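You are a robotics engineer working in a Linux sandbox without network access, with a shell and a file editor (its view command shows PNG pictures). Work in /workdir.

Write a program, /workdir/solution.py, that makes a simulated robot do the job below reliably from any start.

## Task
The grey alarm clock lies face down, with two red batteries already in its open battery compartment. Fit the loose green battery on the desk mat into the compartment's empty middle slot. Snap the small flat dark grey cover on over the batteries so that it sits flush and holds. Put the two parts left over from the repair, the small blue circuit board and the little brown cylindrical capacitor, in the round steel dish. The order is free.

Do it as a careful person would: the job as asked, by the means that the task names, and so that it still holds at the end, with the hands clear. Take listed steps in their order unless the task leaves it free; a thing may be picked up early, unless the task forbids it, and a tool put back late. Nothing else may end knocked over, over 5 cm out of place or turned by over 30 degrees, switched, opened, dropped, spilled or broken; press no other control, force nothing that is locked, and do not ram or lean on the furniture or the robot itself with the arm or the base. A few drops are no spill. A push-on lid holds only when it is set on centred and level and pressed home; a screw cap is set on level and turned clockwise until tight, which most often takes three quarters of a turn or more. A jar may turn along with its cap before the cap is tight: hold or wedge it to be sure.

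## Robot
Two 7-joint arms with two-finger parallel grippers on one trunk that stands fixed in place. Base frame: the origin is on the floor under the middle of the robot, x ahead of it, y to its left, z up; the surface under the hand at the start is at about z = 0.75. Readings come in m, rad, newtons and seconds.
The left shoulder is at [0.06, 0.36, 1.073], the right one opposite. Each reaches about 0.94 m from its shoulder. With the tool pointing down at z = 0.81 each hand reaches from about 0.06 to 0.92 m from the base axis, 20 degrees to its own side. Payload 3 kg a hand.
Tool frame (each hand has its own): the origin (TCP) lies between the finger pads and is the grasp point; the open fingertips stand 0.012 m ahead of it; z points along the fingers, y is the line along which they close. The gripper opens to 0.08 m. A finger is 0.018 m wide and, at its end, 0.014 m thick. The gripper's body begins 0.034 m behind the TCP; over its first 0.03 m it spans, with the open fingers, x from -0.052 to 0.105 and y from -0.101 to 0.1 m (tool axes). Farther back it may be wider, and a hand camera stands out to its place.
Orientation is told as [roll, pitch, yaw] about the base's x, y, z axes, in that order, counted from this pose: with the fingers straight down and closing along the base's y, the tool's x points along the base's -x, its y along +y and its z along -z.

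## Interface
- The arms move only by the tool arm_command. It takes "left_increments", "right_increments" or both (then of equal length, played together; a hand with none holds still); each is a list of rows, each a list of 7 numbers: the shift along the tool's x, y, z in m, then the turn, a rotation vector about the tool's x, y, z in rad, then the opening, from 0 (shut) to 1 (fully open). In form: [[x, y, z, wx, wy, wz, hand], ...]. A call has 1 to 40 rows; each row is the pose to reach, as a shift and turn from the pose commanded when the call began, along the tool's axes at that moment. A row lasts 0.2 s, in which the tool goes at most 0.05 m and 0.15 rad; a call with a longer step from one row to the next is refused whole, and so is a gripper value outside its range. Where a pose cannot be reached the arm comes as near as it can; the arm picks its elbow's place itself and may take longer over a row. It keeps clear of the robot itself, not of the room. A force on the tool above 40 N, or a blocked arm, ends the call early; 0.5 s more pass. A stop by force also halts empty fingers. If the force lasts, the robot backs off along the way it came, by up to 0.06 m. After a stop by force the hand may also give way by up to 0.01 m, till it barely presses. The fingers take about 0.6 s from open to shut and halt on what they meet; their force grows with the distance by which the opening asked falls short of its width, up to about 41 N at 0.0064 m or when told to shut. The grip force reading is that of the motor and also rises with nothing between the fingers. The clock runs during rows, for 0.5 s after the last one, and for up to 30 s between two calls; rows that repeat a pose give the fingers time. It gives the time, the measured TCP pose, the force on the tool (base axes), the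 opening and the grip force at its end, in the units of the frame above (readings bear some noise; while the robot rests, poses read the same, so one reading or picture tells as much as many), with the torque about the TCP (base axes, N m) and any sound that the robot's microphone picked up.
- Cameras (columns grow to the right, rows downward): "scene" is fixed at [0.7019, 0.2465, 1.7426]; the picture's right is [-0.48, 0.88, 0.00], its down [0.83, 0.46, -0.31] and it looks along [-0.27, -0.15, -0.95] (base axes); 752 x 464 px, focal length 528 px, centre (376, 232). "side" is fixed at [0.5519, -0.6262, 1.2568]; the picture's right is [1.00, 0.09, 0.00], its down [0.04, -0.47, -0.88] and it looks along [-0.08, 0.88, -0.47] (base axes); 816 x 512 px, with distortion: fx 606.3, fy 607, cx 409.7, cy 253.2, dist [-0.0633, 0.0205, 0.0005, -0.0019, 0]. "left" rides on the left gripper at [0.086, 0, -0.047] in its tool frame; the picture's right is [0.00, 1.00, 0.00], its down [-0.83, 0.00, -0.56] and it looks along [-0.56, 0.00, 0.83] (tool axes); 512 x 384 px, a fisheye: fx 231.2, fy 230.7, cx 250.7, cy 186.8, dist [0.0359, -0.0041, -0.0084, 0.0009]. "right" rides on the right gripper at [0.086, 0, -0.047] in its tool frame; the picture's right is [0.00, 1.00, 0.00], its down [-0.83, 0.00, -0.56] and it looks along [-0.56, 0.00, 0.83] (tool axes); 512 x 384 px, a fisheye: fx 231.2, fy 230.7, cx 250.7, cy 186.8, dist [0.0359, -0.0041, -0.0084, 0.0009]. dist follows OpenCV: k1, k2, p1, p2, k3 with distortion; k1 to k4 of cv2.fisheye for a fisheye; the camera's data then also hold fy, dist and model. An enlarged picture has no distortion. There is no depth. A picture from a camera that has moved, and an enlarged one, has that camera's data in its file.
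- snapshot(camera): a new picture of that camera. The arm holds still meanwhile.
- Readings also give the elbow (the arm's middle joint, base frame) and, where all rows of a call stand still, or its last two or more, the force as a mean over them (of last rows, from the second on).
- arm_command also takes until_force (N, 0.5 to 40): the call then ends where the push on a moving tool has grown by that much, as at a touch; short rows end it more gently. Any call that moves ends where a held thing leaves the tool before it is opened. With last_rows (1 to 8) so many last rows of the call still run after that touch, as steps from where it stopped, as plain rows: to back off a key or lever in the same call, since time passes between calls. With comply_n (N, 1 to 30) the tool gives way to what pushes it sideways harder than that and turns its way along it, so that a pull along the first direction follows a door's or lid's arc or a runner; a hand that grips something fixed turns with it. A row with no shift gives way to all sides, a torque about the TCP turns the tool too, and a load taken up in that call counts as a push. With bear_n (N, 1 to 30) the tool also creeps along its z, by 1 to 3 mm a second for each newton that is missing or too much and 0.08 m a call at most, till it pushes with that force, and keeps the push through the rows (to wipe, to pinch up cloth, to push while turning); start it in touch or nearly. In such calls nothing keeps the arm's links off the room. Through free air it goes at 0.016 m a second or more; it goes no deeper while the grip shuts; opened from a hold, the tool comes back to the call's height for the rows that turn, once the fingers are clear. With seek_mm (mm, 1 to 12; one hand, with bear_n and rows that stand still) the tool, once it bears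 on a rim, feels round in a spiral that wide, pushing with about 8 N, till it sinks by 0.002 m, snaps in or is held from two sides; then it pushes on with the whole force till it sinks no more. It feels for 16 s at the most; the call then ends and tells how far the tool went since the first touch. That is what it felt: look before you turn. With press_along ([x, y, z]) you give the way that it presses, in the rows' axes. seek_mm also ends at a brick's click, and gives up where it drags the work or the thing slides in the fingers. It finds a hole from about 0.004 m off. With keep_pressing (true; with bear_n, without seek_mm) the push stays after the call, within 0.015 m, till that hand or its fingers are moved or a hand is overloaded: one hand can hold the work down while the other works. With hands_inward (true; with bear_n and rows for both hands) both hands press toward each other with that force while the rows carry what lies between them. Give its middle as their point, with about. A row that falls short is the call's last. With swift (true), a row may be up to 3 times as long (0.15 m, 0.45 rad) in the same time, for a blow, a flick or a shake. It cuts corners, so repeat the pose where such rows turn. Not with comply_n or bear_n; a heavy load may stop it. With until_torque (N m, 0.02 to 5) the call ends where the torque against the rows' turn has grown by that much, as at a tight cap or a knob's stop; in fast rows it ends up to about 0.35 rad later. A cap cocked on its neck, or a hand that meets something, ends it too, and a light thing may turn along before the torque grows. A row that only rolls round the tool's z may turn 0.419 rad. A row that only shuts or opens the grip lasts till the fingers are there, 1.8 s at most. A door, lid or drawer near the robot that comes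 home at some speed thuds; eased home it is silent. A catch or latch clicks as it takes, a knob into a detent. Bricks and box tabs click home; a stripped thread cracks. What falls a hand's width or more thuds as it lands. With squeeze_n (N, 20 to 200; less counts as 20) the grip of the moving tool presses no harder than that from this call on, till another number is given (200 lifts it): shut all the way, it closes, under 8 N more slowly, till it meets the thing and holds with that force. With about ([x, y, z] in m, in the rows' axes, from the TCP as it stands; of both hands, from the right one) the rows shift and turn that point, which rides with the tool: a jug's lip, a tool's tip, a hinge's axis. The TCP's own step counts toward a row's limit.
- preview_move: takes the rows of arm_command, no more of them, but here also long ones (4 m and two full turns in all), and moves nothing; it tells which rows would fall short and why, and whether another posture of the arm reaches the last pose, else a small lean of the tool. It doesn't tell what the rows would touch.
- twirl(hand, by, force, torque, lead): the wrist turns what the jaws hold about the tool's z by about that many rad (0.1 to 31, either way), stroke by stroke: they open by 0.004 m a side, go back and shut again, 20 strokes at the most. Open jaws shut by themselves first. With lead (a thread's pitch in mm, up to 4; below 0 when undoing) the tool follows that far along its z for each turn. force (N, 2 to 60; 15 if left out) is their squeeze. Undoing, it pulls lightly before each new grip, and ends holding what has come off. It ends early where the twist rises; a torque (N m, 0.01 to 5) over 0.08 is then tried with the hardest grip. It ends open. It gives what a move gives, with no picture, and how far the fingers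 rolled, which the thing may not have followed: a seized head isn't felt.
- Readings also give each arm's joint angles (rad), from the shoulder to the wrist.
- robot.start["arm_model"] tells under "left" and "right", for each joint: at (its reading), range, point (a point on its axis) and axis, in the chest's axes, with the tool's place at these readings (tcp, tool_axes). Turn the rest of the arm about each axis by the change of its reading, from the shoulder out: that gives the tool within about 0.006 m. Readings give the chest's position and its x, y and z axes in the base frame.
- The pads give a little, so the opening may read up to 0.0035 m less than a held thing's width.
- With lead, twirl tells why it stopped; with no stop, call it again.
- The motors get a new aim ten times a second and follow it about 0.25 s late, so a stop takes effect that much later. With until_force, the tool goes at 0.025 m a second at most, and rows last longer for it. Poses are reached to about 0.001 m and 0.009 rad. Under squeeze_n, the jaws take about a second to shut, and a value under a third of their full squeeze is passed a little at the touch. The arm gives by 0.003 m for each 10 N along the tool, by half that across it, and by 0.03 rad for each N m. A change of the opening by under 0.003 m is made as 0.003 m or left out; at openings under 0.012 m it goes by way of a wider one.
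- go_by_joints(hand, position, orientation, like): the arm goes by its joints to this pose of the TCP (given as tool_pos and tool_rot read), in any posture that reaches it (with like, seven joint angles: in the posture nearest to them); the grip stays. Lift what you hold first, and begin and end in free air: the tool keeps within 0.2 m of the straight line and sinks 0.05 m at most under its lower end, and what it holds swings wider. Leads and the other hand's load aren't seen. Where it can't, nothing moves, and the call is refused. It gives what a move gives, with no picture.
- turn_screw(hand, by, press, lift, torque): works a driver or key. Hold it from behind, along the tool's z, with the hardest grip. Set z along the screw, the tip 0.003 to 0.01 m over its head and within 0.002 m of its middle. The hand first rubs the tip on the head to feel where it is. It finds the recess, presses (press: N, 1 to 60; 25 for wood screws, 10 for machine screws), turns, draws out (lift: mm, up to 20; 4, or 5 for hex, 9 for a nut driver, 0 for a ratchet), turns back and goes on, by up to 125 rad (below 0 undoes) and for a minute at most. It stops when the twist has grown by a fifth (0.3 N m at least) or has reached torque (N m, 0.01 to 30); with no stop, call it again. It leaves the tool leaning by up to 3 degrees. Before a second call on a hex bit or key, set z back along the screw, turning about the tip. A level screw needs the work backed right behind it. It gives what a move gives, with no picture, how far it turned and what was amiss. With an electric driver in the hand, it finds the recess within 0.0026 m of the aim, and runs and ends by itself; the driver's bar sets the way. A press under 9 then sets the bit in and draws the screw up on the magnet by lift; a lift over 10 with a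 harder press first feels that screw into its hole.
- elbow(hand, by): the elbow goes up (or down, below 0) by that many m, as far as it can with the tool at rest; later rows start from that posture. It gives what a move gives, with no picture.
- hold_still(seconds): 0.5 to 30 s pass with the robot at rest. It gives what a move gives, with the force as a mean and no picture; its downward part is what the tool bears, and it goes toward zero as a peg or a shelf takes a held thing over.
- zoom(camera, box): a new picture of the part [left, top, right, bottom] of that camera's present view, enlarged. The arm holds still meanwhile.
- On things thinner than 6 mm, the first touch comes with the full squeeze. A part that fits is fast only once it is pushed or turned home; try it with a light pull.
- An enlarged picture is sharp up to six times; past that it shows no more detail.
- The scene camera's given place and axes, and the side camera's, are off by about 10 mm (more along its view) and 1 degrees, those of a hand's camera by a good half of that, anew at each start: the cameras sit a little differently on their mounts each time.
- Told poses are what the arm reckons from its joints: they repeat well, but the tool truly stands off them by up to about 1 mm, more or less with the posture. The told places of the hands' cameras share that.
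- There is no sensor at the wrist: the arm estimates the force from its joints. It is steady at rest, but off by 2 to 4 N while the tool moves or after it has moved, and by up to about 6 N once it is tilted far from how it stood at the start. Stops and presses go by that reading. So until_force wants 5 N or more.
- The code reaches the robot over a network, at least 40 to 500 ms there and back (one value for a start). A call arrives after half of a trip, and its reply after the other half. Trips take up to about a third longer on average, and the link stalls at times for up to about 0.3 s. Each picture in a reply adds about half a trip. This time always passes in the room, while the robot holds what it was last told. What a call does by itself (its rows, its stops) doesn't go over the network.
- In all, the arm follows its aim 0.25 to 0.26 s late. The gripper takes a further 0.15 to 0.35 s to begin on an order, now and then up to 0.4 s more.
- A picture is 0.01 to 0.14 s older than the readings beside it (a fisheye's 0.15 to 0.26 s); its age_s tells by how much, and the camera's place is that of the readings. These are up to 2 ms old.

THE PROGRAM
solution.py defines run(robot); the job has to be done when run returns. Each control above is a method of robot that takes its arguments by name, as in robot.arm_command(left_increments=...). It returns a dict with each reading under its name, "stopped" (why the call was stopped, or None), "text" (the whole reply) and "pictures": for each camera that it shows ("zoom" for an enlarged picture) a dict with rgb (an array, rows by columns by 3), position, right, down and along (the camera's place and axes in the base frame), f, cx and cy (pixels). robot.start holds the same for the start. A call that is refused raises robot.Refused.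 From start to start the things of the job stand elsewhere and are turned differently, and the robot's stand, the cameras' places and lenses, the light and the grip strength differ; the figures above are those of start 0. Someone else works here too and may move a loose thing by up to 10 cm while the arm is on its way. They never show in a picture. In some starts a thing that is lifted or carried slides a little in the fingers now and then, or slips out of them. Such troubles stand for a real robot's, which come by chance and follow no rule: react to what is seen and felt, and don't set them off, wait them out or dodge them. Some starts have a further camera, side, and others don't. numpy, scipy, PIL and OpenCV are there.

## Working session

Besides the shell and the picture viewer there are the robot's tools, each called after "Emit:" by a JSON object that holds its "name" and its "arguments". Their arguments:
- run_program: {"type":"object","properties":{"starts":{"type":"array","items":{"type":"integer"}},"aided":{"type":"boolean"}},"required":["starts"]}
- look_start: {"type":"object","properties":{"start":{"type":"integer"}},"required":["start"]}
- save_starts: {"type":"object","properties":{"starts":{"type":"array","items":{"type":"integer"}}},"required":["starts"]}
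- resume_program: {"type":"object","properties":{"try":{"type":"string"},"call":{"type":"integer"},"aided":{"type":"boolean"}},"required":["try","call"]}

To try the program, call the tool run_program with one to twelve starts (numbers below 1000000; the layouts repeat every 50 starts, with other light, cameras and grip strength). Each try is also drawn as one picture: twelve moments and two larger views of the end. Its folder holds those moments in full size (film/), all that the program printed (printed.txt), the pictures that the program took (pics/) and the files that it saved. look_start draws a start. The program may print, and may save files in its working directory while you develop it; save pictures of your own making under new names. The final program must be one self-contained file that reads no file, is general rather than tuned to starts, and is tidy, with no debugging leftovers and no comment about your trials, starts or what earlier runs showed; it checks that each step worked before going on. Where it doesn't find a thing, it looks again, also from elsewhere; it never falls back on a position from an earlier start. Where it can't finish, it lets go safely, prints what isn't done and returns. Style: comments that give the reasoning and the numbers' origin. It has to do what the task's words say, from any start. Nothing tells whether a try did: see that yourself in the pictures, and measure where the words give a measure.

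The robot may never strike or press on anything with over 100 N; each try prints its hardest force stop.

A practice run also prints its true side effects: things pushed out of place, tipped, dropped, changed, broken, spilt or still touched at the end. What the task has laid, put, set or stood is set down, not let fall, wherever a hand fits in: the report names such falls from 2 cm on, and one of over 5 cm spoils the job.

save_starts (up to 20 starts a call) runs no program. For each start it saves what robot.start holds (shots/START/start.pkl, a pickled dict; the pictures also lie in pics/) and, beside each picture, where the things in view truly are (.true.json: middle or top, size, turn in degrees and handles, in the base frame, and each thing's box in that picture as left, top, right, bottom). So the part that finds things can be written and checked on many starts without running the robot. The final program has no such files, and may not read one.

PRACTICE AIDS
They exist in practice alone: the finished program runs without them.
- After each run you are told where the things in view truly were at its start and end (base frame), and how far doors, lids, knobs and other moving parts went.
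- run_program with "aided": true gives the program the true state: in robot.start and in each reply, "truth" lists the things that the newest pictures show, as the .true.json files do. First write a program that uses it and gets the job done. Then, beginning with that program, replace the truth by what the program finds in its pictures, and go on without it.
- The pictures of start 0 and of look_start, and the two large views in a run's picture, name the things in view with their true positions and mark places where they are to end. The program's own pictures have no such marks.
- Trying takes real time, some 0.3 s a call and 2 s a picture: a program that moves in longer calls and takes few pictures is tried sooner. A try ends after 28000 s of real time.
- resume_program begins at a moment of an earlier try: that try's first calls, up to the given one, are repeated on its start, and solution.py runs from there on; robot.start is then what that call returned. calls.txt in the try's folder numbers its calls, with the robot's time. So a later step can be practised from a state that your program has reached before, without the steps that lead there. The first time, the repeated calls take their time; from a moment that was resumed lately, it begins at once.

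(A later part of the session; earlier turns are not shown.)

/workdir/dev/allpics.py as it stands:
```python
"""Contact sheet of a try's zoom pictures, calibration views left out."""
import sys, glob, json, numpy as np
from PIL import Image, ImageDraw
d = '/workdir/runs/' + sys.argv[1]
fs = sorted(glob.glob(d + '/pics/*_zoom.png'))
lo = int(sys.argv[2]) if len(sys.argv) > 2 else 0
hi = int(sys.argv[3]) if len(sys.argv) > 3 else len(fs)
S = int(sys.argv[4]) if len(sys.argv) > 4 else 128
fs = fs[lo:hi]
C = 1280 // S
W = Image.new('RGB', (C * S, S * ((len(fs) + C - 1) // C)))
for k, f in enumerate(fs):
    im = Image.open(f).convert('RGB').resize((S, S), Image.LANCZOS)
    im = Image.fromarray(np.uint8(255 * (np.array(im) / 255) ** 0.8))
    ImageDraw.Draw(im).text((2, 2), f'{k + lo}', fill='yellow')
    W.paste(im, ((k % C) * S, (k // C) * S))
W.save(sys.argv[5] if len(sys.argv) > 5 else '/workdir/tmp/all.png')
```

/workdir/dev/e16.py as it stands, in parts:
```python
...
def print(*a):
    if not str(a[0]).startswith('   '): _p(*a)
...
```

Emit:
{"name": "run_program", "arguments": {"starts": [3204,3209,3214,3219,3224,3229,3234,3239,3244,3249]}}

```text
start 3204: the program ran to its end; ended at 426 s after 243 calls; force stops 0; side effects: none; picture: runs/059_start3204/film.png
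truly, at the start (base frame, m): small battery middle [0.517, -0.23, 0.758], turned 81.0 degrees; centre clock battery slot top [0.603, 0.175, 0.779], turned -95.0 degrees; alarm clock middle [0.605, 0.196, 0.772], turned -95.0 degrees; salvaged circuit board middle [0.454, -0.192, 0.757], turned -88.0 degrees; steel parts dish middle [0.663, -0.145, 0.774], turned 96.0 degrees; capacitor middle [0.523, -0.086, 0.759], turned 78.0 degrees; test lead plug middle [0.485, 0.226, 0.787], turned -5.0 degrees; test lead plug middle [0.486, 0.24, 0.787], turned -5.0 degrees; range dial middle [0.481, 0.275, 0.783], turned to 135.0 degrees (shut 0.0, open 270.0); ribbon cable middle [0.567, 0.196, 0.777], its own corners [[0.564, 0.204, 0.762], [0.564, 0.187, 0.762], [0.577, 0.187, 0.788], [0.578, 0.204, 0.788]], 53% lying open; multimeter middle [0.481, 0.279, 0.766], turned -5.0 degrees; small battery middle [0.591, 0.177, 0.785], turned -92.0 degrees; small battery middle [0.614, 0.174, 0.785], turned -92.0 degrees; clock circuit board middle [0.549, 0.189, 0.757], turned -90.0 degrees; plastic jug middle [0.634, -0.413, 0.818], turned -10.0 degrees; test probe middle [0.557, 0.271, 0.759], turned -88.0 degrees
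truly, at the end (base frame, m): small battery middle [0.603, 0.176, 0.784], turned -95.0 degrees; centre clock battery slot top [0.603, 0.176, 0.779], turned -95.0 degrees; alarm clock middle [0.605, 0.197, 0.772], turned -95.0 degrees; salvaged circuit board middle [0.68, -0.143, 0.771], turned 95.0 degrees; steel parts dish middle [0.663, -0.145, 0.774], turned 96.0 degrees; capacitor middle [0.635, -0.137, 0.773], turned -85.0 degrees; fine brush middle [0.536, 0.455, 0.756], turned -22.0 degrees; phone charger middle [0.497, 0.689, 0.818], turned -90.0 degrees; phone middle [0.523, 0.599, 0.758], turned -70.0 degrees; lamp adaptor middle [0.531, 0.689, 0.822], turned -90.0 degrees; travel adaptor middle [0.449, 0.686, 0.798], turned -90.0 degrees; lamp lead middle [0.576, 0.685, 0.812]; range dial middle [0.481, 0.275, 0.783], turned to 135.0 degrees (shut 0.0, open 270.0); multimeter middle [0.481, 0.279, 0.766], turned -5.0 degrees; test lead plug middle [0.486, 0.24, 0.787], turned -5.0 degrees; ctrl key middle [0.671, 0.394, 0.782], slid to -0.0 (shut 0.0, open 0.004)
truly, parts that move: range dial turns from 0 (shut) to 270 (open) degrees: 135 at the start, 135 to 135 on the way, 135 at the end; keypad enter key slides from 0 (shut) to 4 (open) mm: -0 at the start, -0 to -0 on the way, -0 at the end; menu mouse button slides from 0 (shut) to 1 (open) mm: -0 at the start, -0 to -0 on the way, -0 at the end; scroll wheel turns from 0 (shut) to 360 (open) degrees: -0 at the start, -0 to -0 on the way, -0 at the end; keypad period key slides from 0 (shut) to 4 (open) mm: -0 at the start, -0 to -0 on the way, -0 at the end; main mouse button slides from 0 (shut) to 1 (open) mm: -0 at the start, -0 to -0 on the way, -0 at the end; monitor power button slides from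 0 (shut) to 2 (open) mm: -0 at the start, -0 to -0 on the way, -0 at the end; keypad plus key slides from 0 (shut) to 4 (open) mm: -0 at the start, -0 to -0 on the way, -0 at the end

start 3209: the program ran to its end; ended at 374 s after 241 calls; force stops 0; side effects: none; picture: runs/059_start3209/film.png
truly, at the start (base frame, m): small battery middle [0.436, -0.028, 0.758], turned 52.0 degrees; centre clock battery slot top [0.553, 0.225, 0.779], turned -95.0 degrees; alarm clock middle [0.555, 0.246, 0.772], turned -95.0 degrees; salvaged circuit board middle [0.376, -0.131, 0.757], turned 157.0 degrees; steel parts dish middle [0.63, -0.1, 0.774], turned -90.0 degrees; capacitor middle [0.529, -0.051, 0.759], turned -81.0 degrees; plastic jug middle [0.584, -0.363, 0.818], turned -10.0 degrees; space key middle [0.617, 0.325, 0.782], slid to -0.0 (shut 0.0, open 0.004); n key middle [0.636, 0.308, 0.782], slid to -0.0 (shut 0.0, open 0.004); b key middle [0.636, 0.327, 0.782], slid to -0.0 (shut 0.0, open 0.004); monitor power button middle [0.87, -0.027, 0.963], slid to -0.0 (shut 0.0, open 0.002); m key middle [0.635, 0.289, 0.782], slid to -0.0 (shut 0.0, open 0.004); v key middle [0.637, 0.346, 0.782], slid to -0.0 (shut 0.0, open 0.004); second alt key middle [0.615, 0.254, 0.782], slid to -0.0 (shut 0.0, open 0.004); comma key middle [0.635, 0.27, 0.782], slid to -0.0 (shut 0.0, open 0.004); small battery middle [0.564, 0.224, 0.785], turned -92.0 degrees
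truly, at the end (base frame, m): small battery middle [0.553, 0.228, 0.784], turned -92.0 degrees; centre clock battery slot top [0.553, 0.228, 0.779], turned -92.0 degrees; alarm clock middle [0.554, 0.249, 0.772], turned -92.0 degrees; salvaged circuit board middle [0.641, -0.166, 0.771], turned 94.0 degrees; steel parts dish middle [0.624, -0.168, 0.774], turned -90.0 degrees; capacitor middle [0.6, -0.176, 0.773], turned 94.0 degrees; fine brush middle [0.486, 0.505, 0.756], turned -22.0 degrees; computer power button middle [0.655, -0.503, 1.121], slid to -0.0 (shut 0.0, open 0.002); range dial middle [0.431, 0.325, 0.783], turned to 135.0 degrees (shut 0.0, open 270.0); ctrl key middle [0.621, 0.444, 0.782], slid to -0.0 (shut 0.0, open 0.004); multimeter middle [0.431, 0.329, 0.766], turned -5.0 degrees; sys key middle [0.62, 0.42, 0.782], slid to -0.0 (shut 0.0, open 0.004); test lead plug middle [0.436, 0.29, 0.787], turned -5.0 degrees; alt key middle [0.619, 0.397, 0.782], slid to -0.0 (shut 0.0, open 0.004); shift key middle [0.64, 0.434, 0.782], slid to -0.0 (shut 0.0, open 0.004); test lead plug middle [0.435, 0.276, 0.787], turned -5.0 degrees
truly, parts that move: space key slides from 0 (shut) to 4 (open) mm: -0 at the start, -0 to -0 on the way, -0 at the end; n key slides from 0 (shut) to 4 (open) mm: -0 at the start, -0 to -0 on the way, -0 at the end; b key slides from 0 (shut) to 4 (open) mm: -0 at the start, -0 to -0 on the way, -0 at the end; monitor power button slides from 0 (shut) to 2 (open) mm: -0 at the start, -0 to -0 on the way, -0 at the end; m key slides from 0 (shut) to 4 (open) mm: -0 at the start, -0 to -0 on the way, -0 at the end; v key slides from 0 (shut) to 4 (open) mm: -0 at the start, -0 to -0 on the way, -0 at the end; second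 alt key slides from 0 (shut) to 4 (open) mm: -0 at the start, -0 to -0 on the way, -0 at the end; comma key slides from 0 (shut) to 4 (open) mm: -0 at the start, -0 to -0 on the way, -0 at the end

start 3214: the program ran to its end; ended at 387 s after 268 calls; force stops 0; side effects: none; picture: runs/059_start3214/film.png
truly, at the start (base frame, m): small battery middle [0.538, -0.106, 0.758], turned -56.0 degrees; centre clock battery slot top [0.603, 0.225, 0.779], turned -95.0 degrees; alarm clock middle [0.605, 0.246, 0.772], turned -95.0 degrees; salvaged circuit board middle [0.551, -0.203, 0.757], turned -165.0 degrees; steel parts dish middle [0.68, -0.1, 0.774], turned -90.0 degrees; capacitor middle [0.437, -0.081, 0.759], turned 82.0 degrees; plastic jug middle [0.634, -0.363, 0.818], turned -10.0 degrees; test lead plug middle [0.485, 0.276, 0.787], turned -5.0 degrees; test lead plug middle [0.486, 0.29, 0.787], turned -5.0 degrees; small battery middle [0.591, 0.227, 0.785], turned -92.0 degrees; centre battery spring middle [0.605, 0.249, 0.784], slid to -0.0 (shut 0.0, open 0.003); ribbon cable middle [0.567, 0.246, 0.777], its own corners [[0.564, 0.254, 0.762], [0.564, 0.237, 0.762], [0.577, 0.237, 0.788], [0.578, 0.254, 0.788]], 53% lying open; small battery middle [0.614, 0.224, 0.785], turned -92.0 degrees; range dial middle [0.481, 0.325, 0.783], turned to 135.0 degrees (shut 0.0, open 270.0); clock circuit board middle [0.549, 0.239, 0.757], turned -90.0 degrees; second alt key middle [0.665, 0.254, 0.782], slid to -0.0 (shut 0.0, open 0.004)
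truly, at the end (base frame, m): small battery middle [0.603, 0.221, 0.784], turned -96.0 degrees; centre clock battery slot top [0.603, 0.221, 0.779], turned -96.0 degrees; alarm clock middle [0.605, 0.242, 0.772], turned -96.0 degrees; salvaged circuit board middle [0.697, -0.098, 0.771], turned 98.0 degrees; steel parts dish middle [0.68, -0.1, 0.774], turned -90.0 degrees; capacitor middle [0.652, -0.096, 0.773], turned -82.0 degrees; fine brush middle [0.536, 0.505, 0.756], turned -22.0 degrees; range dial middle [0.481, 0.325, 0.783], turned to 135.0 degrees (shut 0.0, open 270.0); multimeter middle [0.481, 0.329, 0.766], turned -5.0 degrees; test lead plug middle [0.486, 0.29, 0.787], turned -5.0 degrees; test lead plug middle [0.485, 0.276, 0.787], turned -5.0 degrees; test probe middle [0.557, 0.321, 0.759], turned -88.0 degrees; phone middle [0.523, 0.649, 0.758], turned -70.0 degrees; ctrl key middle [0.671, 0.444, 0.782], slid to -0.0 (shut 0.0, open 0.004); phone charger middle [0.497, 0.739, 0.818], turned -90.0 degrees; sys key middle [0.67, 0.42, 0.782], slid to -0.0 (shut 0.0, open 0.004)
truly, parts that move: centre battery spring slides from 0 (shut) to 3 (open) mm: -0 at the start, -0 to 3 on the way, 1.1 at the end; range dial turns from 0 (shut) to 270 (open) degrees: 135 at the start, 135 to 135 on the way, 135 at the end; second alt key slides from 0 (shut) to 4 (open) mm: -0 at the start, -0 to -0 on the way, -0 at the end; monitor power button slides from 0 (shut) to 2 (open) mm: -0 at the start, -0 to -0 on the way, -0 at the end; menu mouse button slides from 0 (shut) to 1 (open) mm: -0 at the start, -0 to -0 on the way, -0 at the end; keypad enter key slides from 0 (shut) to 4 (open) mm: -0 at the start, -0 to -0 on the way, -0 at the end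; scroll wheel turns from 0 (shut) to 360 (open) degrees: -0 at the start, -0 to -0 on the way, -0 at the end; keypad plus key slides from 0 (shut) to 4 (open) mm: -0 at the start, -0 to -0 on the way, -0 at the end
Setback with the circuit board: the circuit board is no longer where it was

start 3219: the program ran to its end; ended at 431 s after 243 calls; force stops 0; side effects: none; picture: runs/059_start3219/film.png
truly, at the start (base frame, m): small battery middle [0.531, -0.106, 0.758], turned 160.0 degrees; centre clock battery slot top [0.603, 0.225, 0.779], turned -95.0 degrees; alarm clock middle [0.605, 0.246, 0.772], turned -95.0 degrees; salvaged circuit board middle [0.552, -0.188, 0.757], turned 29.0 degrees; steel parts dish middle [0.68, -0.1, 0.774], turned -90.0 degrees; capacitor middle [0.544, -0.01, 0.759], turned 114.0 degrees; test lead plug middle [0.486, 0.29, 0.787], turned -5.0 degrees; test lead plug middle [0.485, 0.276, 0.787], turned -5.0 degrees; range dial middle [0.481, 0.325, 0.783], turned to 135.0 degrees (shut 0.0, open 270.0); space key middle [0.667, 0.325, 0.782], slid to -0.0 (shut 0.0, open 0.004); alt key middle [0.669, 0.397, 0.782], slid to -0.0 (shut 0.0, open 0.004); v key middle [0.687, 0.346, 0.782], slid to -0.0 (shut 0.0, open 0.004); small battery middle [0.591, 0.227, 0.785], turned -92.0 degrees; b key middle [0.686, 0.327, 0.782], slid to -0.0 (shut 0.0, open 0.004); ribbon cable middle [0.567, 0.246, 0.777], its own corners [[0.564, 0.254, 0.762], [0.564, 0.237, 0.762], [0.577, 0.237, 0.788], [0.578, 0.254, 0.788]], 53% lying open; c key middle [0.688, 0.365, 0.782], slid to -0.0 (shut 0.0, open 0.004)
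truly, at the end (base frame, m): small battery middle [0.605, 0.229, 0.784], turned -94.0 degrees; centre clock battery slot top [0.605, 0.229, 0.779], turned -94.0 degrees; alarm clock middle [0.606, 0.25, 0.772], turned -94.0 degrees; salvaged circuit board middle [0.697, -0.098, 0.771], turned -82.0 degrees; steel parts dish middle [0.68, -0.1, 0.774], turned -90.0 degrees; capacitor middle [0.654, -0.113, 0.773], turned 98.0 degrees; fine brush middle [0.536, 0.505, 0.756], turned -22.0 degrees; range dial middle [0.481, 0.325, 0.783], turned to 135.0 degrees (shut 0.0, open 270.0); multimeter middle [0.481, 0.329, 0.766], turned -5.0 degrees; test lead plug middle [0.486, 0.29, 0.787], turned -5.0 degrees; test lead plug middle [0.485, 0.276, 0.787], turned -5.0 degrees; test probe middle [0.557, 0.321, 0.759], turned -88.0 degrees; phone middle [0.523, 0.649, 0.758], turned -70.0 degrees; ctrl key middle [0.671, 0.444, 0.782], slid to -0.0 (shut 0.0, open 0.004); computer power button middle [0.705, -0.503, 1.121], slid to -0.0 (shut 0.0, open 0.002); phone charger middle [0.497, 0.739, 0.818], turned -90.0 degrees
truly, parts that move: range dial turns from 0 (shut) to 270 (open) degrees: 135 at the start, 135 to 135 on the way, 135 at the end; space key slides from 0 (shut) to 4 (open) mm: -0 at the start, -0 to -0 on the way, -0 at the end; alt key slides from 0 (shut) to 4 (open) mm: -0 at the start, -0 to -0 on the way, -0 at the end; v key slides from 0 (shut) to 4 (open) mm: -0 at the start, -0 to -0 on the way, -0 at the end; b key slides from 0 (shut) to 4 (open) mm: -0 at the start, -0 to -0 on the way, -0 at the end; c key slides from 0 (shut) to 4 (open) mm: -0 at the start, -0 to -0 on the way, -0 at the end; ctrl key slides from 0 (shut) to 4 (open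) mm: -0 at the start, -0 to -0 on the way, -0 at the end; menu mouse button slides from 0 (shut) to 1 (open) mm: -0 at the start, -0 to -0 on the way, -0 at the end

start 3224: the program ran to its end; ended at 415 s after 259 calls; force stops 0; side effects: none; picture: runs/059_start3224/film.png
truly, at the start (base frame, m): small battery middle [0.417, -0.067, 0.758], turned 59.0 degrees; centre clock battery slot top [0.603, 0.225, 0.779], turned -95.0 degrees; alarm clock middle [0.605, 0.246, 0.772], turned -95.0 degrees; salvaged circuit board middle [0.479, -0.158, 0.757], turned 95.0 degrees; steel parts dish middle [0.705, -0.114, 0.774], turned 5.0 degrees; capacitor middle [0.569, -0.07, 0.759], turned 167.0 degrees; test lead plug middle [0.486, 0.29, 0.787], turned -5.0 degrees; test lead plug middle [0.485, 0.276, 0.787], turned -5.0 degrees; range dial middle [0.481, 0.325, 0.783], turned to 135.0 degrees (shut 0.0, open 270.0); multimeter middle [0.481, 0.329, 0.766], turned -5.0 degrees; ribbon cable middle [0.567, 0.246, 0.777], its own corners [[0.564, 0.254, 0.762], [0.564, 0.237, 0.762], [0.577, 0.237, 0.788], [0.578, 0.254, 0.788]], 53% lying open; plastic jug middle [0.634, -0.363, 0.818], turned -10.0 degrees; test probe middle [0.557, 0.321, 0.759], turned -88.0 degrees; small battery middle [0.591, 0.227, 0.785], turned -92.0 degrees; clock circuit board middle [0.549, 0.239, 0.757], turned -90.0 degrees; small battery middle [0.614, 0.224, 0.785], turned -92.0 degrees
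truly, at the end (base frame, m): small battery middle [0.604, 0.226, 0.784], turned -95.0 degrees; centre clock battery slot top [0.604, 0.226, 0.779], turned -95.0 degrees; alarm clock middle [0.605, 0.247, 0.772], turned -95.0 degrees; salvaged circuit board middle [0.722, -0.113, 0.771], turned -84.0 degrees; steel parts dish middle [0.705, -0.114, 0.774], turned 5.0 degrees; capacitor middle [0.679, -0.126, 0.773], turned 96.0 degrees; range dial middle [0.481, 0.325, 0.783], turned to 135.0 degrees (shut 0.0, open 270.0); fine brush middle [0.536, 0.505, 0.756], turned -22.0 degrees; multimeter middle [0.481, 0.329, 0.766], turned -5.0 degrees; test lead plug middle [0.486, 0.29, 0.787], turned -5.0 degrees; test lead plug middle [0.485, 0.276, 0.787], turned -5.0 degrees; test probe middle [0.557, 0.321, 0.759], turned -88.0 degrees; phone middle [0.523, 0.649, 0.758], turned -70.0 degrees; computer power button middle [0.705, -0.503, 1.121], slid to -0.0 (shut 0.0, open 0.002); ctrl key middle [0.671, 0.444, 0.782], slid to -0.0 (shut 0.0, open 0.004); phone charger middle [0.497, 0.739, 0.818], turned -90.0 degrees
truly, parts that move: range dial turns from 0 (shut) to 270 (open) degrees: 135 at the start, 135 to 135 on the way, 135 at the end; computer power button slides from 0 (shut) to 2 (open) mm: -0 at the start, -0 to -0 on the way, -0 at the end; menu mouse button slides from 0 (shut) to 1 (open) mm: -0 at the start, -0 to -0 on the way, -0 at the end; keypad enter key slides from 0 (shut) to 4 (open) mm: -0 at the start, -0 to -0 on the way, -0 at the end; scroll wheel turns from 0 (shut) to 360 (open) degrees: -0 at the start, -0 to -0 on the way, -0 at the end; monitor power button slides from 0 (shut) to 2 (open) mm: -0 at the start, -0 to -0 on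 the way, -0 at the end; keypad plus key slides from 0 (shut) to 4 (open) mm: -0 at the start, -0 to -0 on the way, -0 at the end; keypad minus key slides from 0 (shut) to 4 (open) mm: -0 at the start, -0 to -0 on the way, -0 at the end

start 3229: the program ran to its end; ended at 402 s after 241 calls; force stops 0; side effects: none; picture: runs/059_start3229/film.png
truly, at the start (base frame, m): small battery middle [0.478, -0.091, 0.758], turned 170.0 degrees; centre clock battery slot top [0.603, 0.225, 0.779], turned -95.0 degrees; alarm clock middle [0.605, 0.246, 0.772], turned -95.0 degrees; salvaged circuit board middle [0.491, -0.163, 0.757], turned -24.0 degrees; steel parts dish middle [0.641, -0.126, 0.774], turned -12.0 degrees; capacitor middle [0.501, -0.028, 0.759], turned -107.0 degrees; test lead plug middle [0.486, 0.29, 0.787], turned -5.0 degrees; range dial middle [0.481, 0.325, 0.783], turned to 135.0 degrees (shut 0.0, open 270.0); test lead plug middle [0.485, 0.276, 0.787], turned -5.0 degrees; menu mouse button middle [0.585, 0.044, 0.775], slid to -0.0 (shut 0.0, open 0.001); multimeter middle [0.481, 0.329, 0.766], turned -5.0 degrees; ribbon cable middle [0.567, 0.246, 0.777], its own corners [[0.564, 0.254, 0.762], [0.564, 0.237, 0.762], [0.577, 0.237, 0.788], [0.578, 0.254, 0.788]], 53% lying open; test probe middle [0.557, 0.321, 0.759], turned -88.0 degrees; small battery middle [0.591, 0.227, 0.785], turned -92.0 degrees; scroll wheel middle [0.581, 0.06, 0.777], turned to -0.0 degrees (shut 0.0, open 360.0); space key middle [0.667, 0.325, 0.782], slid to -0.0 (shut 0.0, open 0.004)
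truly, at the end (base frame, m): small battery middle [0.603, 0.227, 0.784], turned -95.0 degrees; centre clock battery slot top [0.603, 0.227, 0.779], turned -95.0 degrees; alarm clock middle [0.605, 0.248, 0.772], turned -95.0 degrees; salvaged circuit board middle [0.658, -0.124, 0.771], turned -83.0 degrees; steel parts dish middle [0.641, -0.126, 0.774], turned -12.0 degrees; capacitor middle [0.617, -0.139, 0.773], turned 97.0 degrees; fine brush middle [0.536, 0.505, 0.756], turned -22.0 degrees; range dial middle [0.481, 0.325, 0.783], turned to 135.0 degrees (shut 0.0, open 270.0); multimeter middle [0.481, 0.329, 0.766], turned -5.0 degrees; test lead plug middle [0.486, 0.29, 0.787], turned -5.0 degrees; test lead plug middle [0.485, 0.276, 0.787], turned -5.0 degrees; test probe middle [0.557, 0.321, 0.759], turned -88.0 degrees; phone middle [0.523, 0.649, 0.758], turned -70.0 degrees; ctrl key middle [0.671, 0.444, 0.782], slid to -0.0 (shut 0.0, open 0.004); phone charger middle [0.497, 0.739, 0.818], turned -90.0 degrees; sys key middle [0.67, 0.42, 0.782], slid to -0.0 (shut 0.0, open 0.004)
truly, parts that move: range dial turns from 0 (shut) to 270 (open) degrees: 135 at the start, 135 to 135 on the way, 135 at the end; menu mouse button slides from 0 (shut) to 1 (open) mm: -0 at the start, -0 to -0 on the way, -0 at the end; scroll wheel turns from 0 (shut) to 360 (open) degrees: -0 at the start, -0 to -0 on the way, -0 at the end; space key slides from 0 (shut) to 4 (open) mm: -0 at the start, -0 to -0 on the way, -0 at the end; keypad enter key slides from 0 (shut) to 4 (open) mm: -0 at the start, -0 to -0 on the way, -0 at the end; keypad period key slides from 0 (shut) to 4 (open) mm: -0 at the start, -0 to -0 on the way, -0 at the end; main mouse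 button slides from 0 (shut) to 1 (open) mm: -0 at the start, -0 to -0 on the way, -0 at the end; monitor power button slides from 0 (shut) to 2 (open) mm: -0 at the start, -0 to -0 on the way, -0 at the end

start 3234: the program ran to its end; ended at 380 s after 251 calls; force stops 0; side effects: none; picture: runs/059_start3234/film.png
truly, at the start (base frame, m): small battery middle [0.581, -0.099, 0.758], turned -80.0 degrees; centre clock battery slot top [0.603, 0.175, 0.779], turned -95.0 degrees; alarm clock middle [0.605, 0.196, 0.772], turned -95.0 degrees; salvaged circuit board middle [0.54, -0.205, 0.757], turned -131.0 degrees; steel parts dish middle [0.68, -0.15, 0.774], turned -90.0 degrees; capacitor middle [0.525, -0.057, 0.759], turned 61.0 degrees; test lead plug middle [0.486, 0.24, 0.787], turned -5.0 degrees; range dial middle [0.481, 0.275, 0.783], turned to 135.0 degrees (shut 0.0, open 270.0); test lead plug middle [0.485, 0.226, 0.787], turned -5.0 degrees; multimeter middle [0.481, 0.279, 0.766], turned -5.0 degrees; test probe middle [0.557, 0.271, 0.759], turned -88.0 degrees; ribbon cable middle [0.567, 0.196, 0.777], its own corners [[0.564, 0.204, 0.762], [0.564, 0.187, 0.762], [0.577, 0.187, 0.788], [0.578, 0.204, 0.788]], 53% lying open; small battery middle [0.591, 0.177, 0.785], turned -92.0 degrees; space key middle [0.667, 0.275, 0.782], slid to -0.0 (shut 0.0, open 0.004); small battery middle [0.614, 0.174, 0.785], turned -92.0 degrees; alt key middle [0.669, 0.347, 0.782], slid to -0.0 (shut 0.0, open 0.004)
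truly, at the end (base frame, m): small battery middle [0.601, 0.18, 0.784], turned -95.0 degrees; centre clock battery slot top [0.602, 0.18, 0.779], turned -95.0 degrees; alarm clock middle [0.603, 0.201, 0.772], turned -95.0 degrees; salvaged circuit board middle [0.677, -0.203, 0.771], turned 90.0 degrees; steel parts dish middle [0.659, -0.204, 0.774], turned -90.0 degrees; capacitor middle [0.632, -0.194, 0.773], turned -90.0 degrees; fine brush middle [0.536, 0.455, 0.756], turned -22.0 degrees; phone charger middle [0.497, 0.689, 0.818], turned -90.0 degrees; phone middle [0.523, 0.599, 0.758], turned -70.0 degrees; lamp adaptor middle [0.531, 0.689, 0.822], turned -90.0 degrees; travel adaptor middle [0.449, 0.686, 0.798], turned -90.0 degrees; range dial middle [0.481, 0.275, 0.783], turned to 135.0 degrees (shut 0.0, open 270.0); lamp lead middle [0.576, 0.685, 0.812]; multimeter middle [0.481, 0.279, 0.766], turned -5.0 degrees; test lead plug middle [0.486, 0.24, 0.787], turned -5.0 degrees; ctrl key middle [0.671, 0.394, 0.782], slid to -0.0 (shut 0.0, open 0.004)
truly, parts that move: range dial turns from 0 (shut) to 270 (open) degrees: 135 at the start, 135 to 135 on the way, 135 at the end; space key slides from 0 (shut) to 4 (open) mm: -0 at the start, -0 to -0 on the way, -0 at the end; alt key slides from 0 (shut) to 4 (open) mm: -0 at the start, -0 to -0 on the way, -0 at the end; monitor power button slides from 0 (shut) to 2 (open) mm: -0 at the start, -0 to -0 on the way, -0 at the end; menu mouse button slides from 0 (shut) to 1 (open) mm: -0 at the start, -0 to -0 on the way, -0 at the end; scroll wheel turns from 0 (shut) to 360 (open) degrees: -0 at the start, -0 to -0 on the way, -0 at the end; keypad enter key slides from 0 (shut) to 4 (open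) mm: -0 at the start, -0 to -0 on the way, -0 at the end; keypad period key slides from 0 (shut) to 4 (open) mm: -0 at the start, -0 to -0 on the way, -0 at the end
Setback with the circuit board: the circuit board is no longer where it was

start 3239: the program ran to its end; ended at 390 s after 252 calls; force stops 0; side effects: none; picture: runs/059_start3239/film.png
truly, at the start (base frame, m): small battery middle [0.507, -0.152, 0.758], turned -125.0 degrees; centre clock battery slot top [0.653, 0.225, 0.779], turned -95.0 degrees; alarm clock middle [0.655, 0.246, 0.772], turned -95.0 degrees; salvaged circuit board middle [0.602, -0.186, 0.757], turned 18.0 degrees; steel parts dish middle [0.738, -0.128, 0.774], turned -83.0 degrees; capacitor middle [0.522, -0.021, 0.759], turned -133.0 degrees; test lead plug middle [0.535, 0.276, 0.787], turned -5.0 degrees; test lead plug middle [0.536, 0.29, 0.787], turned -5.0 degrees; range dial middle [0.531, 0.325, 0.783], turned to 135.0 degrees (shut 0.0, open 270.0); ribbon cable middle [0.617, 0.246, 0.777], its own corners [[0.614, 0.254, 0.762], [0.614, 0.237, 0.762], [0.627, 0.237, 0.788], [0.628, 0.254, 0.788]], 53% lying open; small battery middle [0.641, 0.227, 0.785], turned -92.0 degrees; small battery middle [0.664, 0.224, 0.785], turned -92.0 degrees; multimeter middle [0.531, 0.329, 0.766], turned -5.0 degrees; clock circuit board middle [0.599, 0.239, 0.757], turned -90.0 degrees; flat brush middle [0.629, 0.156, 0.774], turned 171.0 degrees; test probe middle [0.524, 0.151, 0.759], turned 79.0 degrees
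truly, at the end (base frame, m): small battery middle [0.651, 0.226, 0.784], turned -95.0 degrees; centre clock battery slot top [0.651, 0.226, 0.779], turned -95.0 degrees; alarm clock middle [0.653, 0.247, 0.772], turned -95.0 degrees; salvaged circuit board middle [0.757, -0.128, 0.771], turned -86.0 degrees; steel parts dish middle [0.738, -0.128, 0.774], turned -83.0 degrees; capacitor middle [0.713, -0.14, 0.773], turned 94.0 degrees; range dial middle [0.531, 0.325, 0.783], turned to 135.0 degrees (shut 0.0, open 270.0); fine brush middle [0.586, 0.505, 0.756], turned -22.0 degrees; multimeter middle [0.531, 0.329, 0.766], turned -5.0 degrees; test lead plug middle [0.536, 0.29, 0.787], turned -5.0 degrees; test lead plug middle [0.535, 0.276, 0.787], turned -5.0 degrees; phone middle [0.573, 0.649, 0.758], turned -70.0 degrees; phone charger middle [0.547, 0.739, 0.818], turned -90.0 degrees; test probe middle [0.607, 0.321, 0.759], turned -88.0 degrees; travel adaptor middle [0.499, 0.736, 0.798], turned -90.0 degrees; test lead middle [0.475, 0.399, 0.694]
truly, parts that move: range dial turns from 0 (shut) to 270 (open) degrees: 135 at the start, 135 to 135 on the way, 135 at the end; menu mouse button slides from 0 (shut) to 1 (open) mm: -0 at the start, -0 to -0 on the way, -0 at the end; scroll wheel turns from 0 (shut) to 360 (open) degrees: -0 at the start, -0 to -0 on the way, -0 at the end; keypad enter key slides from 0 (shut) to 4 (open) mm: -0 at the start, -0 to -0 on the way, -0 at the end; keypad plus key slides from 0 (shut) to 4 (open) mm: -0 at the start, -0 to -0 on the way, -0 at the end; keypad period key slides from 0 (shut) to 4 (open) mm: -0 at the start, -0 to -0 on the way, -0 at the end; keypad minus key slides from 0 (shut) to 4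 (open) mm: -0 at the start, -0 to -0 on the way, -0 at the end; keypad three key slides from 0 (shut) to 4 (open) mm: -0 at the start, -0 to -0 on the way, -0 at the end

start 3244: the program ran to its end; ended at 451 s after 288 calls; force stops 0; side effects: none; picture: runs/059_start3244/film.png
truly, at the start (base frame, m): small battery middle [0.455, -0.092, 0.758], turned 97.0 degrees; centre clock battery slot top [0.603, 0.225, 0.779], turned -95.0 degrees; alarm clock middle [0.605, 0.246, 0.772], turned -95.0 degrees; salvaged circuit board middle [0.547, -0.156, 0.757], turned -96.0 degrees; steel parts dish middle [0.679, -0.124, 0.774], turned 117.0 degrees; capacitor middle [0.54, -0.099, 0.759], turned -28.0 degrees; test lead plug middle [0.485, 0.277, 0.787], turned -5.0 degrees; test lead plug middle [0.486, 0.29, 0.787], turned -5.0 degrees; range dial middle [0.481, 0.325, 0.783], turned to 135.0 degrees (shut 0.0, open 270.0); ribbon cable middle [0.567, 0.246, 0.777], its own corners [[0.564, 0.254, 0.762], [0.564, 0.237, 0.762], [0.577, 0.238, 0.788], [0.578, 0.255, 0.788]], 53% lying open; multimeter middle [0.481, 0.329, 0.766], turned -5.0 degrees; small battery middle [0.591, 0.227, 0.785], turned -92.0 degrees; clock circuit board middle [0.549, 0.24, 0.757], turned -90.0 degrees; small battery middle [0.614, 0.225, 0.785], turned -92.0 degrees; test probe middle [0.557, 0.321, 0.759], turned -88.0 degrees; flat brush middle [0.579, 0.157, 0.774], turned 171.0 degrees
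truly, at the end (base frame, m): small battery middle [0.603, 0.226, 0.784], turned -95.0 degrees; centre clock battery slot top [0.604, 0.226, 0.779], turned -94.0 degrees; alarm clock middle [0.605, 0.246, 0.772], turned -94.0 degrees; salvaged circuit board middle [0.655, -0.132, 0.771], turned 140.0 degrees; steel parts dish middle [0.679, -0.124, 0.774], turned 117.0 degrees; capacitor middle [0.706, -0.113, 0.773], turned -84.0 degrees; fine brush middle [0.536, 0.505, 0.756], turned -22.0 degrees; range dial middle [0.481, 0.325, 0.783], turned to 135.0 degrees (shut 0.0, open 270.0); multimeter middle [0.481, 0.329, 0.766], turned -5.0 degrees; test lead plug middle [0.486, 0.29, 0.787], turned -5.0 degrees; test lead plug middle [0.485, 0.277, 0.787], turned -5.0 degrees; test probe middle [0.557, 0.321, 0.759], turned -88.0 degrees; phone middle [0.523, 0.65, 0.758], turned -70.0 degrees; ctrl key middle [0.671, 0.444, 0.782], slid to -0.0 (shut 0.0, open 0.004); phone charger middle [0.497, 0.74, 0.818], turned -90.0 degrees; sys key middle [0.67, 0.421, 0.782], slid to -0.0 (shut 0.0, open 0.004)
truly, parts that move: range dial turns from 0 (shut) to 270 (open) degrees: 135 at the start, 135 to 135 on the way, 135 at the end; ctrl key slides from 0 (shut) to 4 (open) mm: -0 at the start, -0 to -0 on the way, -0 at the end; menu mouse button slides from 0 (shut) to 1 (open) mm: -0 at the start, -0 to -0 on the way, -0 at the end; keypad enter key slides from 0 (shut) to 4 (open) mm: -0 at the start, -0 to -0 on the way, -0 at the end; scroll wheel turns from 0 (shut) to 360 (open) degrees: -0 at the start, -0 to -0 on the way, -0 at the end; monitor power button slides from 0 (shut) to 2 (open) mm: -0 at the start, -0 to -0 on the way, -0 at the end; keypad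 plus key slides from 0 (shut) to 4 (open) mm: -0 at the start, -0 to -0 on the way, -0 at the end; keypad minus key slides from 0 (shut) to 4 (open) mm: -0 at the start, -0 to -0 on the way, -0 at the end
Setback with the circuit board: stopped in row 18 (right hand): the held thing left the tool; the commanded pose is now the measured one
Setback with the cover: stopped in row 3 (left hand): the held thing left the tool; the commanded pose is now the measured one
Setback with the cover: stopped in row 5 (left hand): the held thing left the tool; the commanded pose is now the measured one

start 3249: the program ran to its end; ended at 446 s after 268 calls; force stops 0; side effects: none; picture: runs/059_start3249/film.png
truly, at the start (base frame, m): small battery middle [0.518, -0.059, 0.758], turned -95.0 degrees; centre clock battery slot top [0.603, 0.275, 0.779], turned -95.0 degrees; alarm clock middle [0.605, 0.296, 0.772], turned -95.0 degrees; salvaged circuit board middle [0.483, -0.12, 0.757], turned -6.0 degrees; steel parts dish middle [0.691, -0.083, 0.774], turned 20.0 degrees; capacitor middle [0.483, -0.053, 0.759], turned -70.0 degrees; test lead plug middle [0.485, 0.326, 0.787], turned -5.0 degrees; test lead plug middle [0.486, 0.34, 0.787], turned -5.0 degrees; range dial middle [0.481, 0.375, 0.783], turned to 135.0 degrees (shut 0.0, open 270.0); ribbon cable middle [0.567, 0.296, 0.777], its own corners [[0.564, 0.304, 0.762], [0.564, 0.287, 0.762], [0.577, 0.287, 0.788], [0.578, 0.304, 0.788]], 53% lying open; small battery middle [0.591, 0.277, 0.785], turned -92.0 degrees; multimeter middle [0.481, 0.379, 0.766], turned -5.0 degrees; small battery middle [0.614, 0.274, 0.785], turned -92.0 degrees; clock circuit board middle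 [0.549, 0.289, 0.757], turned -90.0 degrees; flat brush middle [0.579, 0.206, 0.774], turned 171.0 degrees; test probe middle [0.474, 0.201, 0.759], turned 79.0 degrees
truly, at the end (base frame, m): small battery middle [0.605, 0.277, 0.784], turned -93.0 degrees; centre clock battery slot top [0.604, 0.277, 0.779], turned -93.0 degrees; alarm clock middle [0.605, 0.298, 0.772], turned -93.0 degrees; salvaged circuit board middle [0.709, -0.08, 0.771], turned -81.0 degrees; steel parts dish middle [0.691, -0.083, 0.774], turned 20.0 degrees; capacitor middle [0.663, -0.077, 0.773], turned -82.0 degrees; range dial middle [0.481, 0.375, 0.783], turned to 135.0 degrees (shut 0.0, open 270.0); test lead plug middle [0.486, 0.34, 0.787], turned -5.0 degrees; multimeter middle [0.481, 0.379, 0.766], turned -5.0 degrees; test lead plug middle [0.485, 0.326, 0.787], turned -5.0 degrees; fine brush middle [0.536, 0.555, 0.756], turned -22.0 degrees; test probe middle [0.557, 0.371, 0.759], turned -88.0 degrees; sys key middle [0.67, 0.47, 0.782], slid to -0.0 (shut 0.0, open 0.004); ctrl key middle [0.671, 0.494, 0.782], slid to -0.0 (shut 0.0, open 0.004); alt key middle [0.669, 0.447, 0.782], slid to -0.0 (shut 0.0, open 0.004); ribbon cable middle [0.568, 0.297, 0.778], its own corners [[0.565, 0.306, 0.762], [0.566, 0.289, 0.762], [0.578, 0.288, 0.788], [0.578, 0.305, 0.788]], 46% lying open
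truly, parts that move: range dial turns from 0 (shut) to 270 (open) degrees: 135 at the start, 135 to 135 on the way, 135 at the end; monitor power button slides from 0 (shut) to 2 (open) mm: -0 at the start, -0 to -0 on the way, -0 at the end; sys key slides from 0 (shut) to 4 (open) mm: -0 at the start, -0 to -0 on the way, -0 at the end; ctrl key slides from 0 (shut) to 4 (open) mm: -0 at the start, -0 to -0 on the way, -0 at the end; keypad plus key slides from 0 (shut) to 4 (open) mm: -0 at the start, -0 to -0 on the way, -0 at the end; menu mouse button slides from 0 (shut) to 1 (open) mm: -0 at the start, -0 to -0 on the way, -0 at the end; scroll wheel turns from 0 (shut) to 360 (open) degrees: -0 at the start, -0 to -0 on the way, -0 at the end; keypad enter key slides from 0 (shut) to 4 (open) mm: -0 at the start, -0 to -0 on the way, -0 at the end
Setback with the cover: stopped in row 3 (left hand): the held thing left the tool; the commanded pose is now the measured one
```

```bash
cd /workdir; md5sum solution.py; python3 dev/endcheck.py 059; cat dev/endcheck.py
```

```text
5e9cfd61f1d129f04cb5862c89098d7b  solution.py
"""Sheet per run: the program's last close look at the cover (before the press) and the end frame round the clock."""
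import sys, glob, json, numpy as np
from PIL import Image, ImageDraw
run = sys.argv[1]
ds = sorted(glob.glob(f'/workdir/runs/{run}_start*'))
S = 256
W = Image.new('RGB', (5 * S, 2 * S * ((len(ds) + 4) // 5)))
for k, d in enumerate(ds):
    js = sorted(glob.glob(d + '/pics/*_zoom.json'))
    last = None
    for j in js[::-1]:
        m = json.load(open(j))
        if m['position'][1] > 0.08 and m['position'][2] < 0.96:
            last = j; break
    im = Image.open(last[:-5] + '.png').convert('RGB')
    w, h = im.size
    im = im.crop((w // 6, h // 6, w * 5 // 6, h * 5 // 6)).resize((S, S), Image.LANCZOS)
    im = Image.fromarray(np.uint8(255 * (np.array(im) / 255) ** 0.7))
    ImageDraw.Draw(im).text((3, 3), d[-4:] + ' ' + last.split('/')[-1][:3], fill='yellow')
    W.paste(im, ((k % 5) * S, (k // 5) * 2 * S))
    f = Image.open(sorted(glob.glob(d + '/film/*.png'))[-1]).convert('RGB')
    a = np.array(f).astype(int)
    red = (a[..., 0] > 170) & (a[..., 1] < 90) & (a[..., 2] < 90) & (a[..., 2] > 0.75 * a[..., 1])
    green = (a[..., 1] > 1.3 * a[..., 0]) & (a[..., 1] > 1.15 * a[..., 2]) & (a[..., 1] > 80)
    import cv2
    sc = cv2.blur(green.astype(np.float32), (11, 11)) * (cv2.blur(red.astype(np.float32), (61, 61)) > 0.003)
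    y, x = np.unravel_index(sc.argmax(), sc.shape)
    f = f.crop((x - 60, y - 60, x + 60, y + 60)).resize((S, S), Image.LANCZOS)
    f = Image.fromarray(np.uint8(255 * (np.array(f) / 255) ** 0.7))
    W.paste(f, ((k % 5) * S, (k // 5) * 2 * S + S))
W.save('/workdir/tmp/end.png')
```

View /workdir/tmp/end.png

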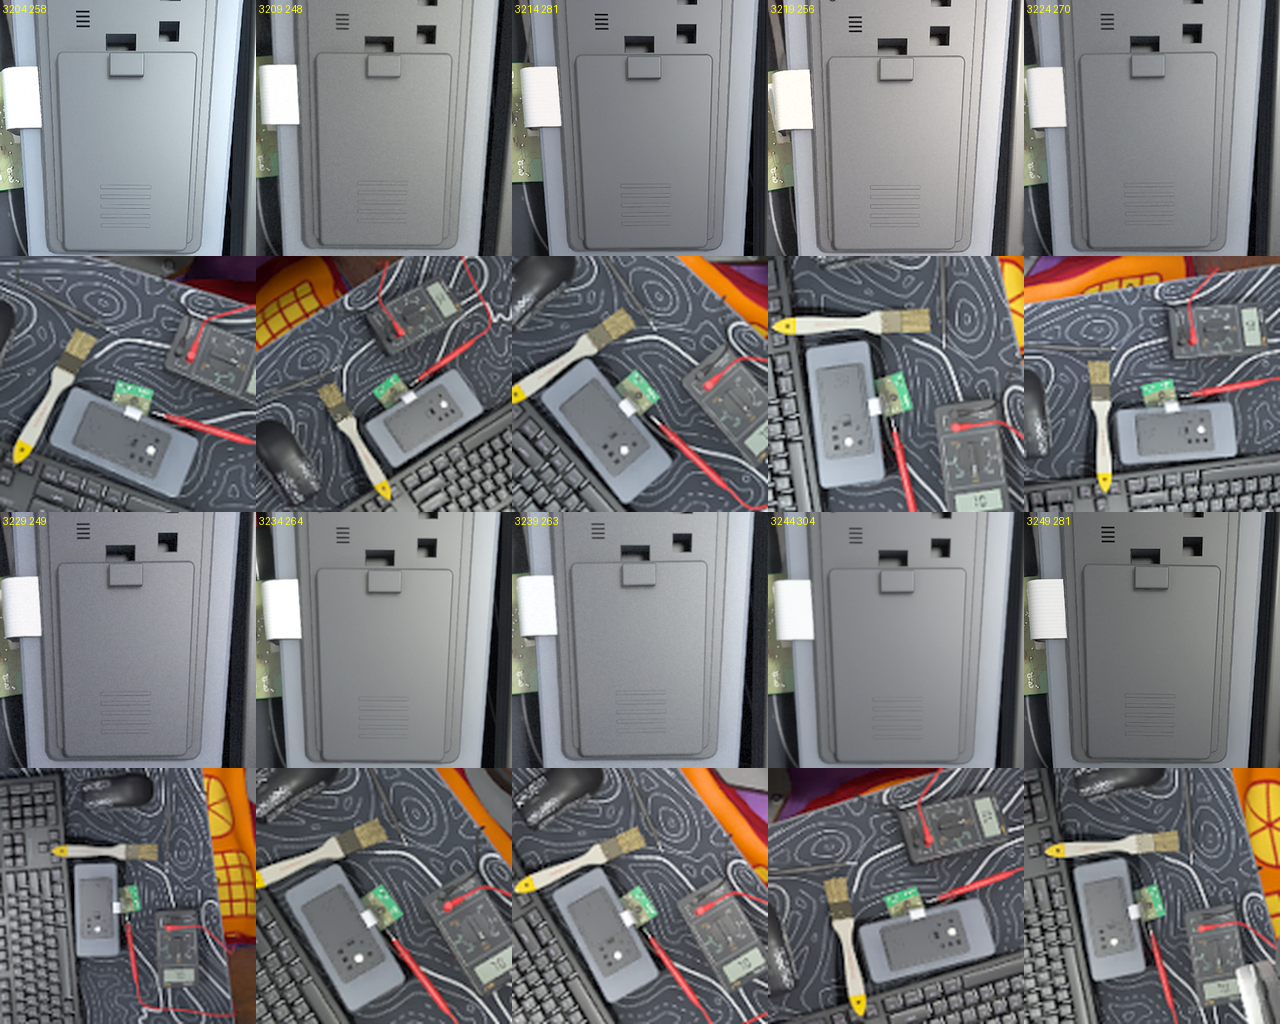

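```bash
cd /workdir; python3 dev/allpics.py 059_start3209 0 18 200; cp tmp/all.png tmp/a3209.png; python3 dev/allpics.py 059_start3234 0 18 200; cp tmp/all.png tmp/a3234.png; python3 dev/allpics.py 059_start3244 8 32 200; cp tmp/all.png tmp/a3244.png; python3 - <<'E'
from PIL import Image
ims=[Image.open(f'/workdir/tmp/a{n}.png') for n in (3209,3234,3244)]
print([i.size for i in ims])
W=Image.new('RGB',(max(i.width for i in ims),sum(i.height+12 for i in ims)),'white')
y=0
for i in ims: W.paste(i,(0,y)); y+=i.height+12
W.save('/workdir/tmp/three.png')
E
```

```text
[(1200, 600), (1200, 600), (1200, 800)]
```

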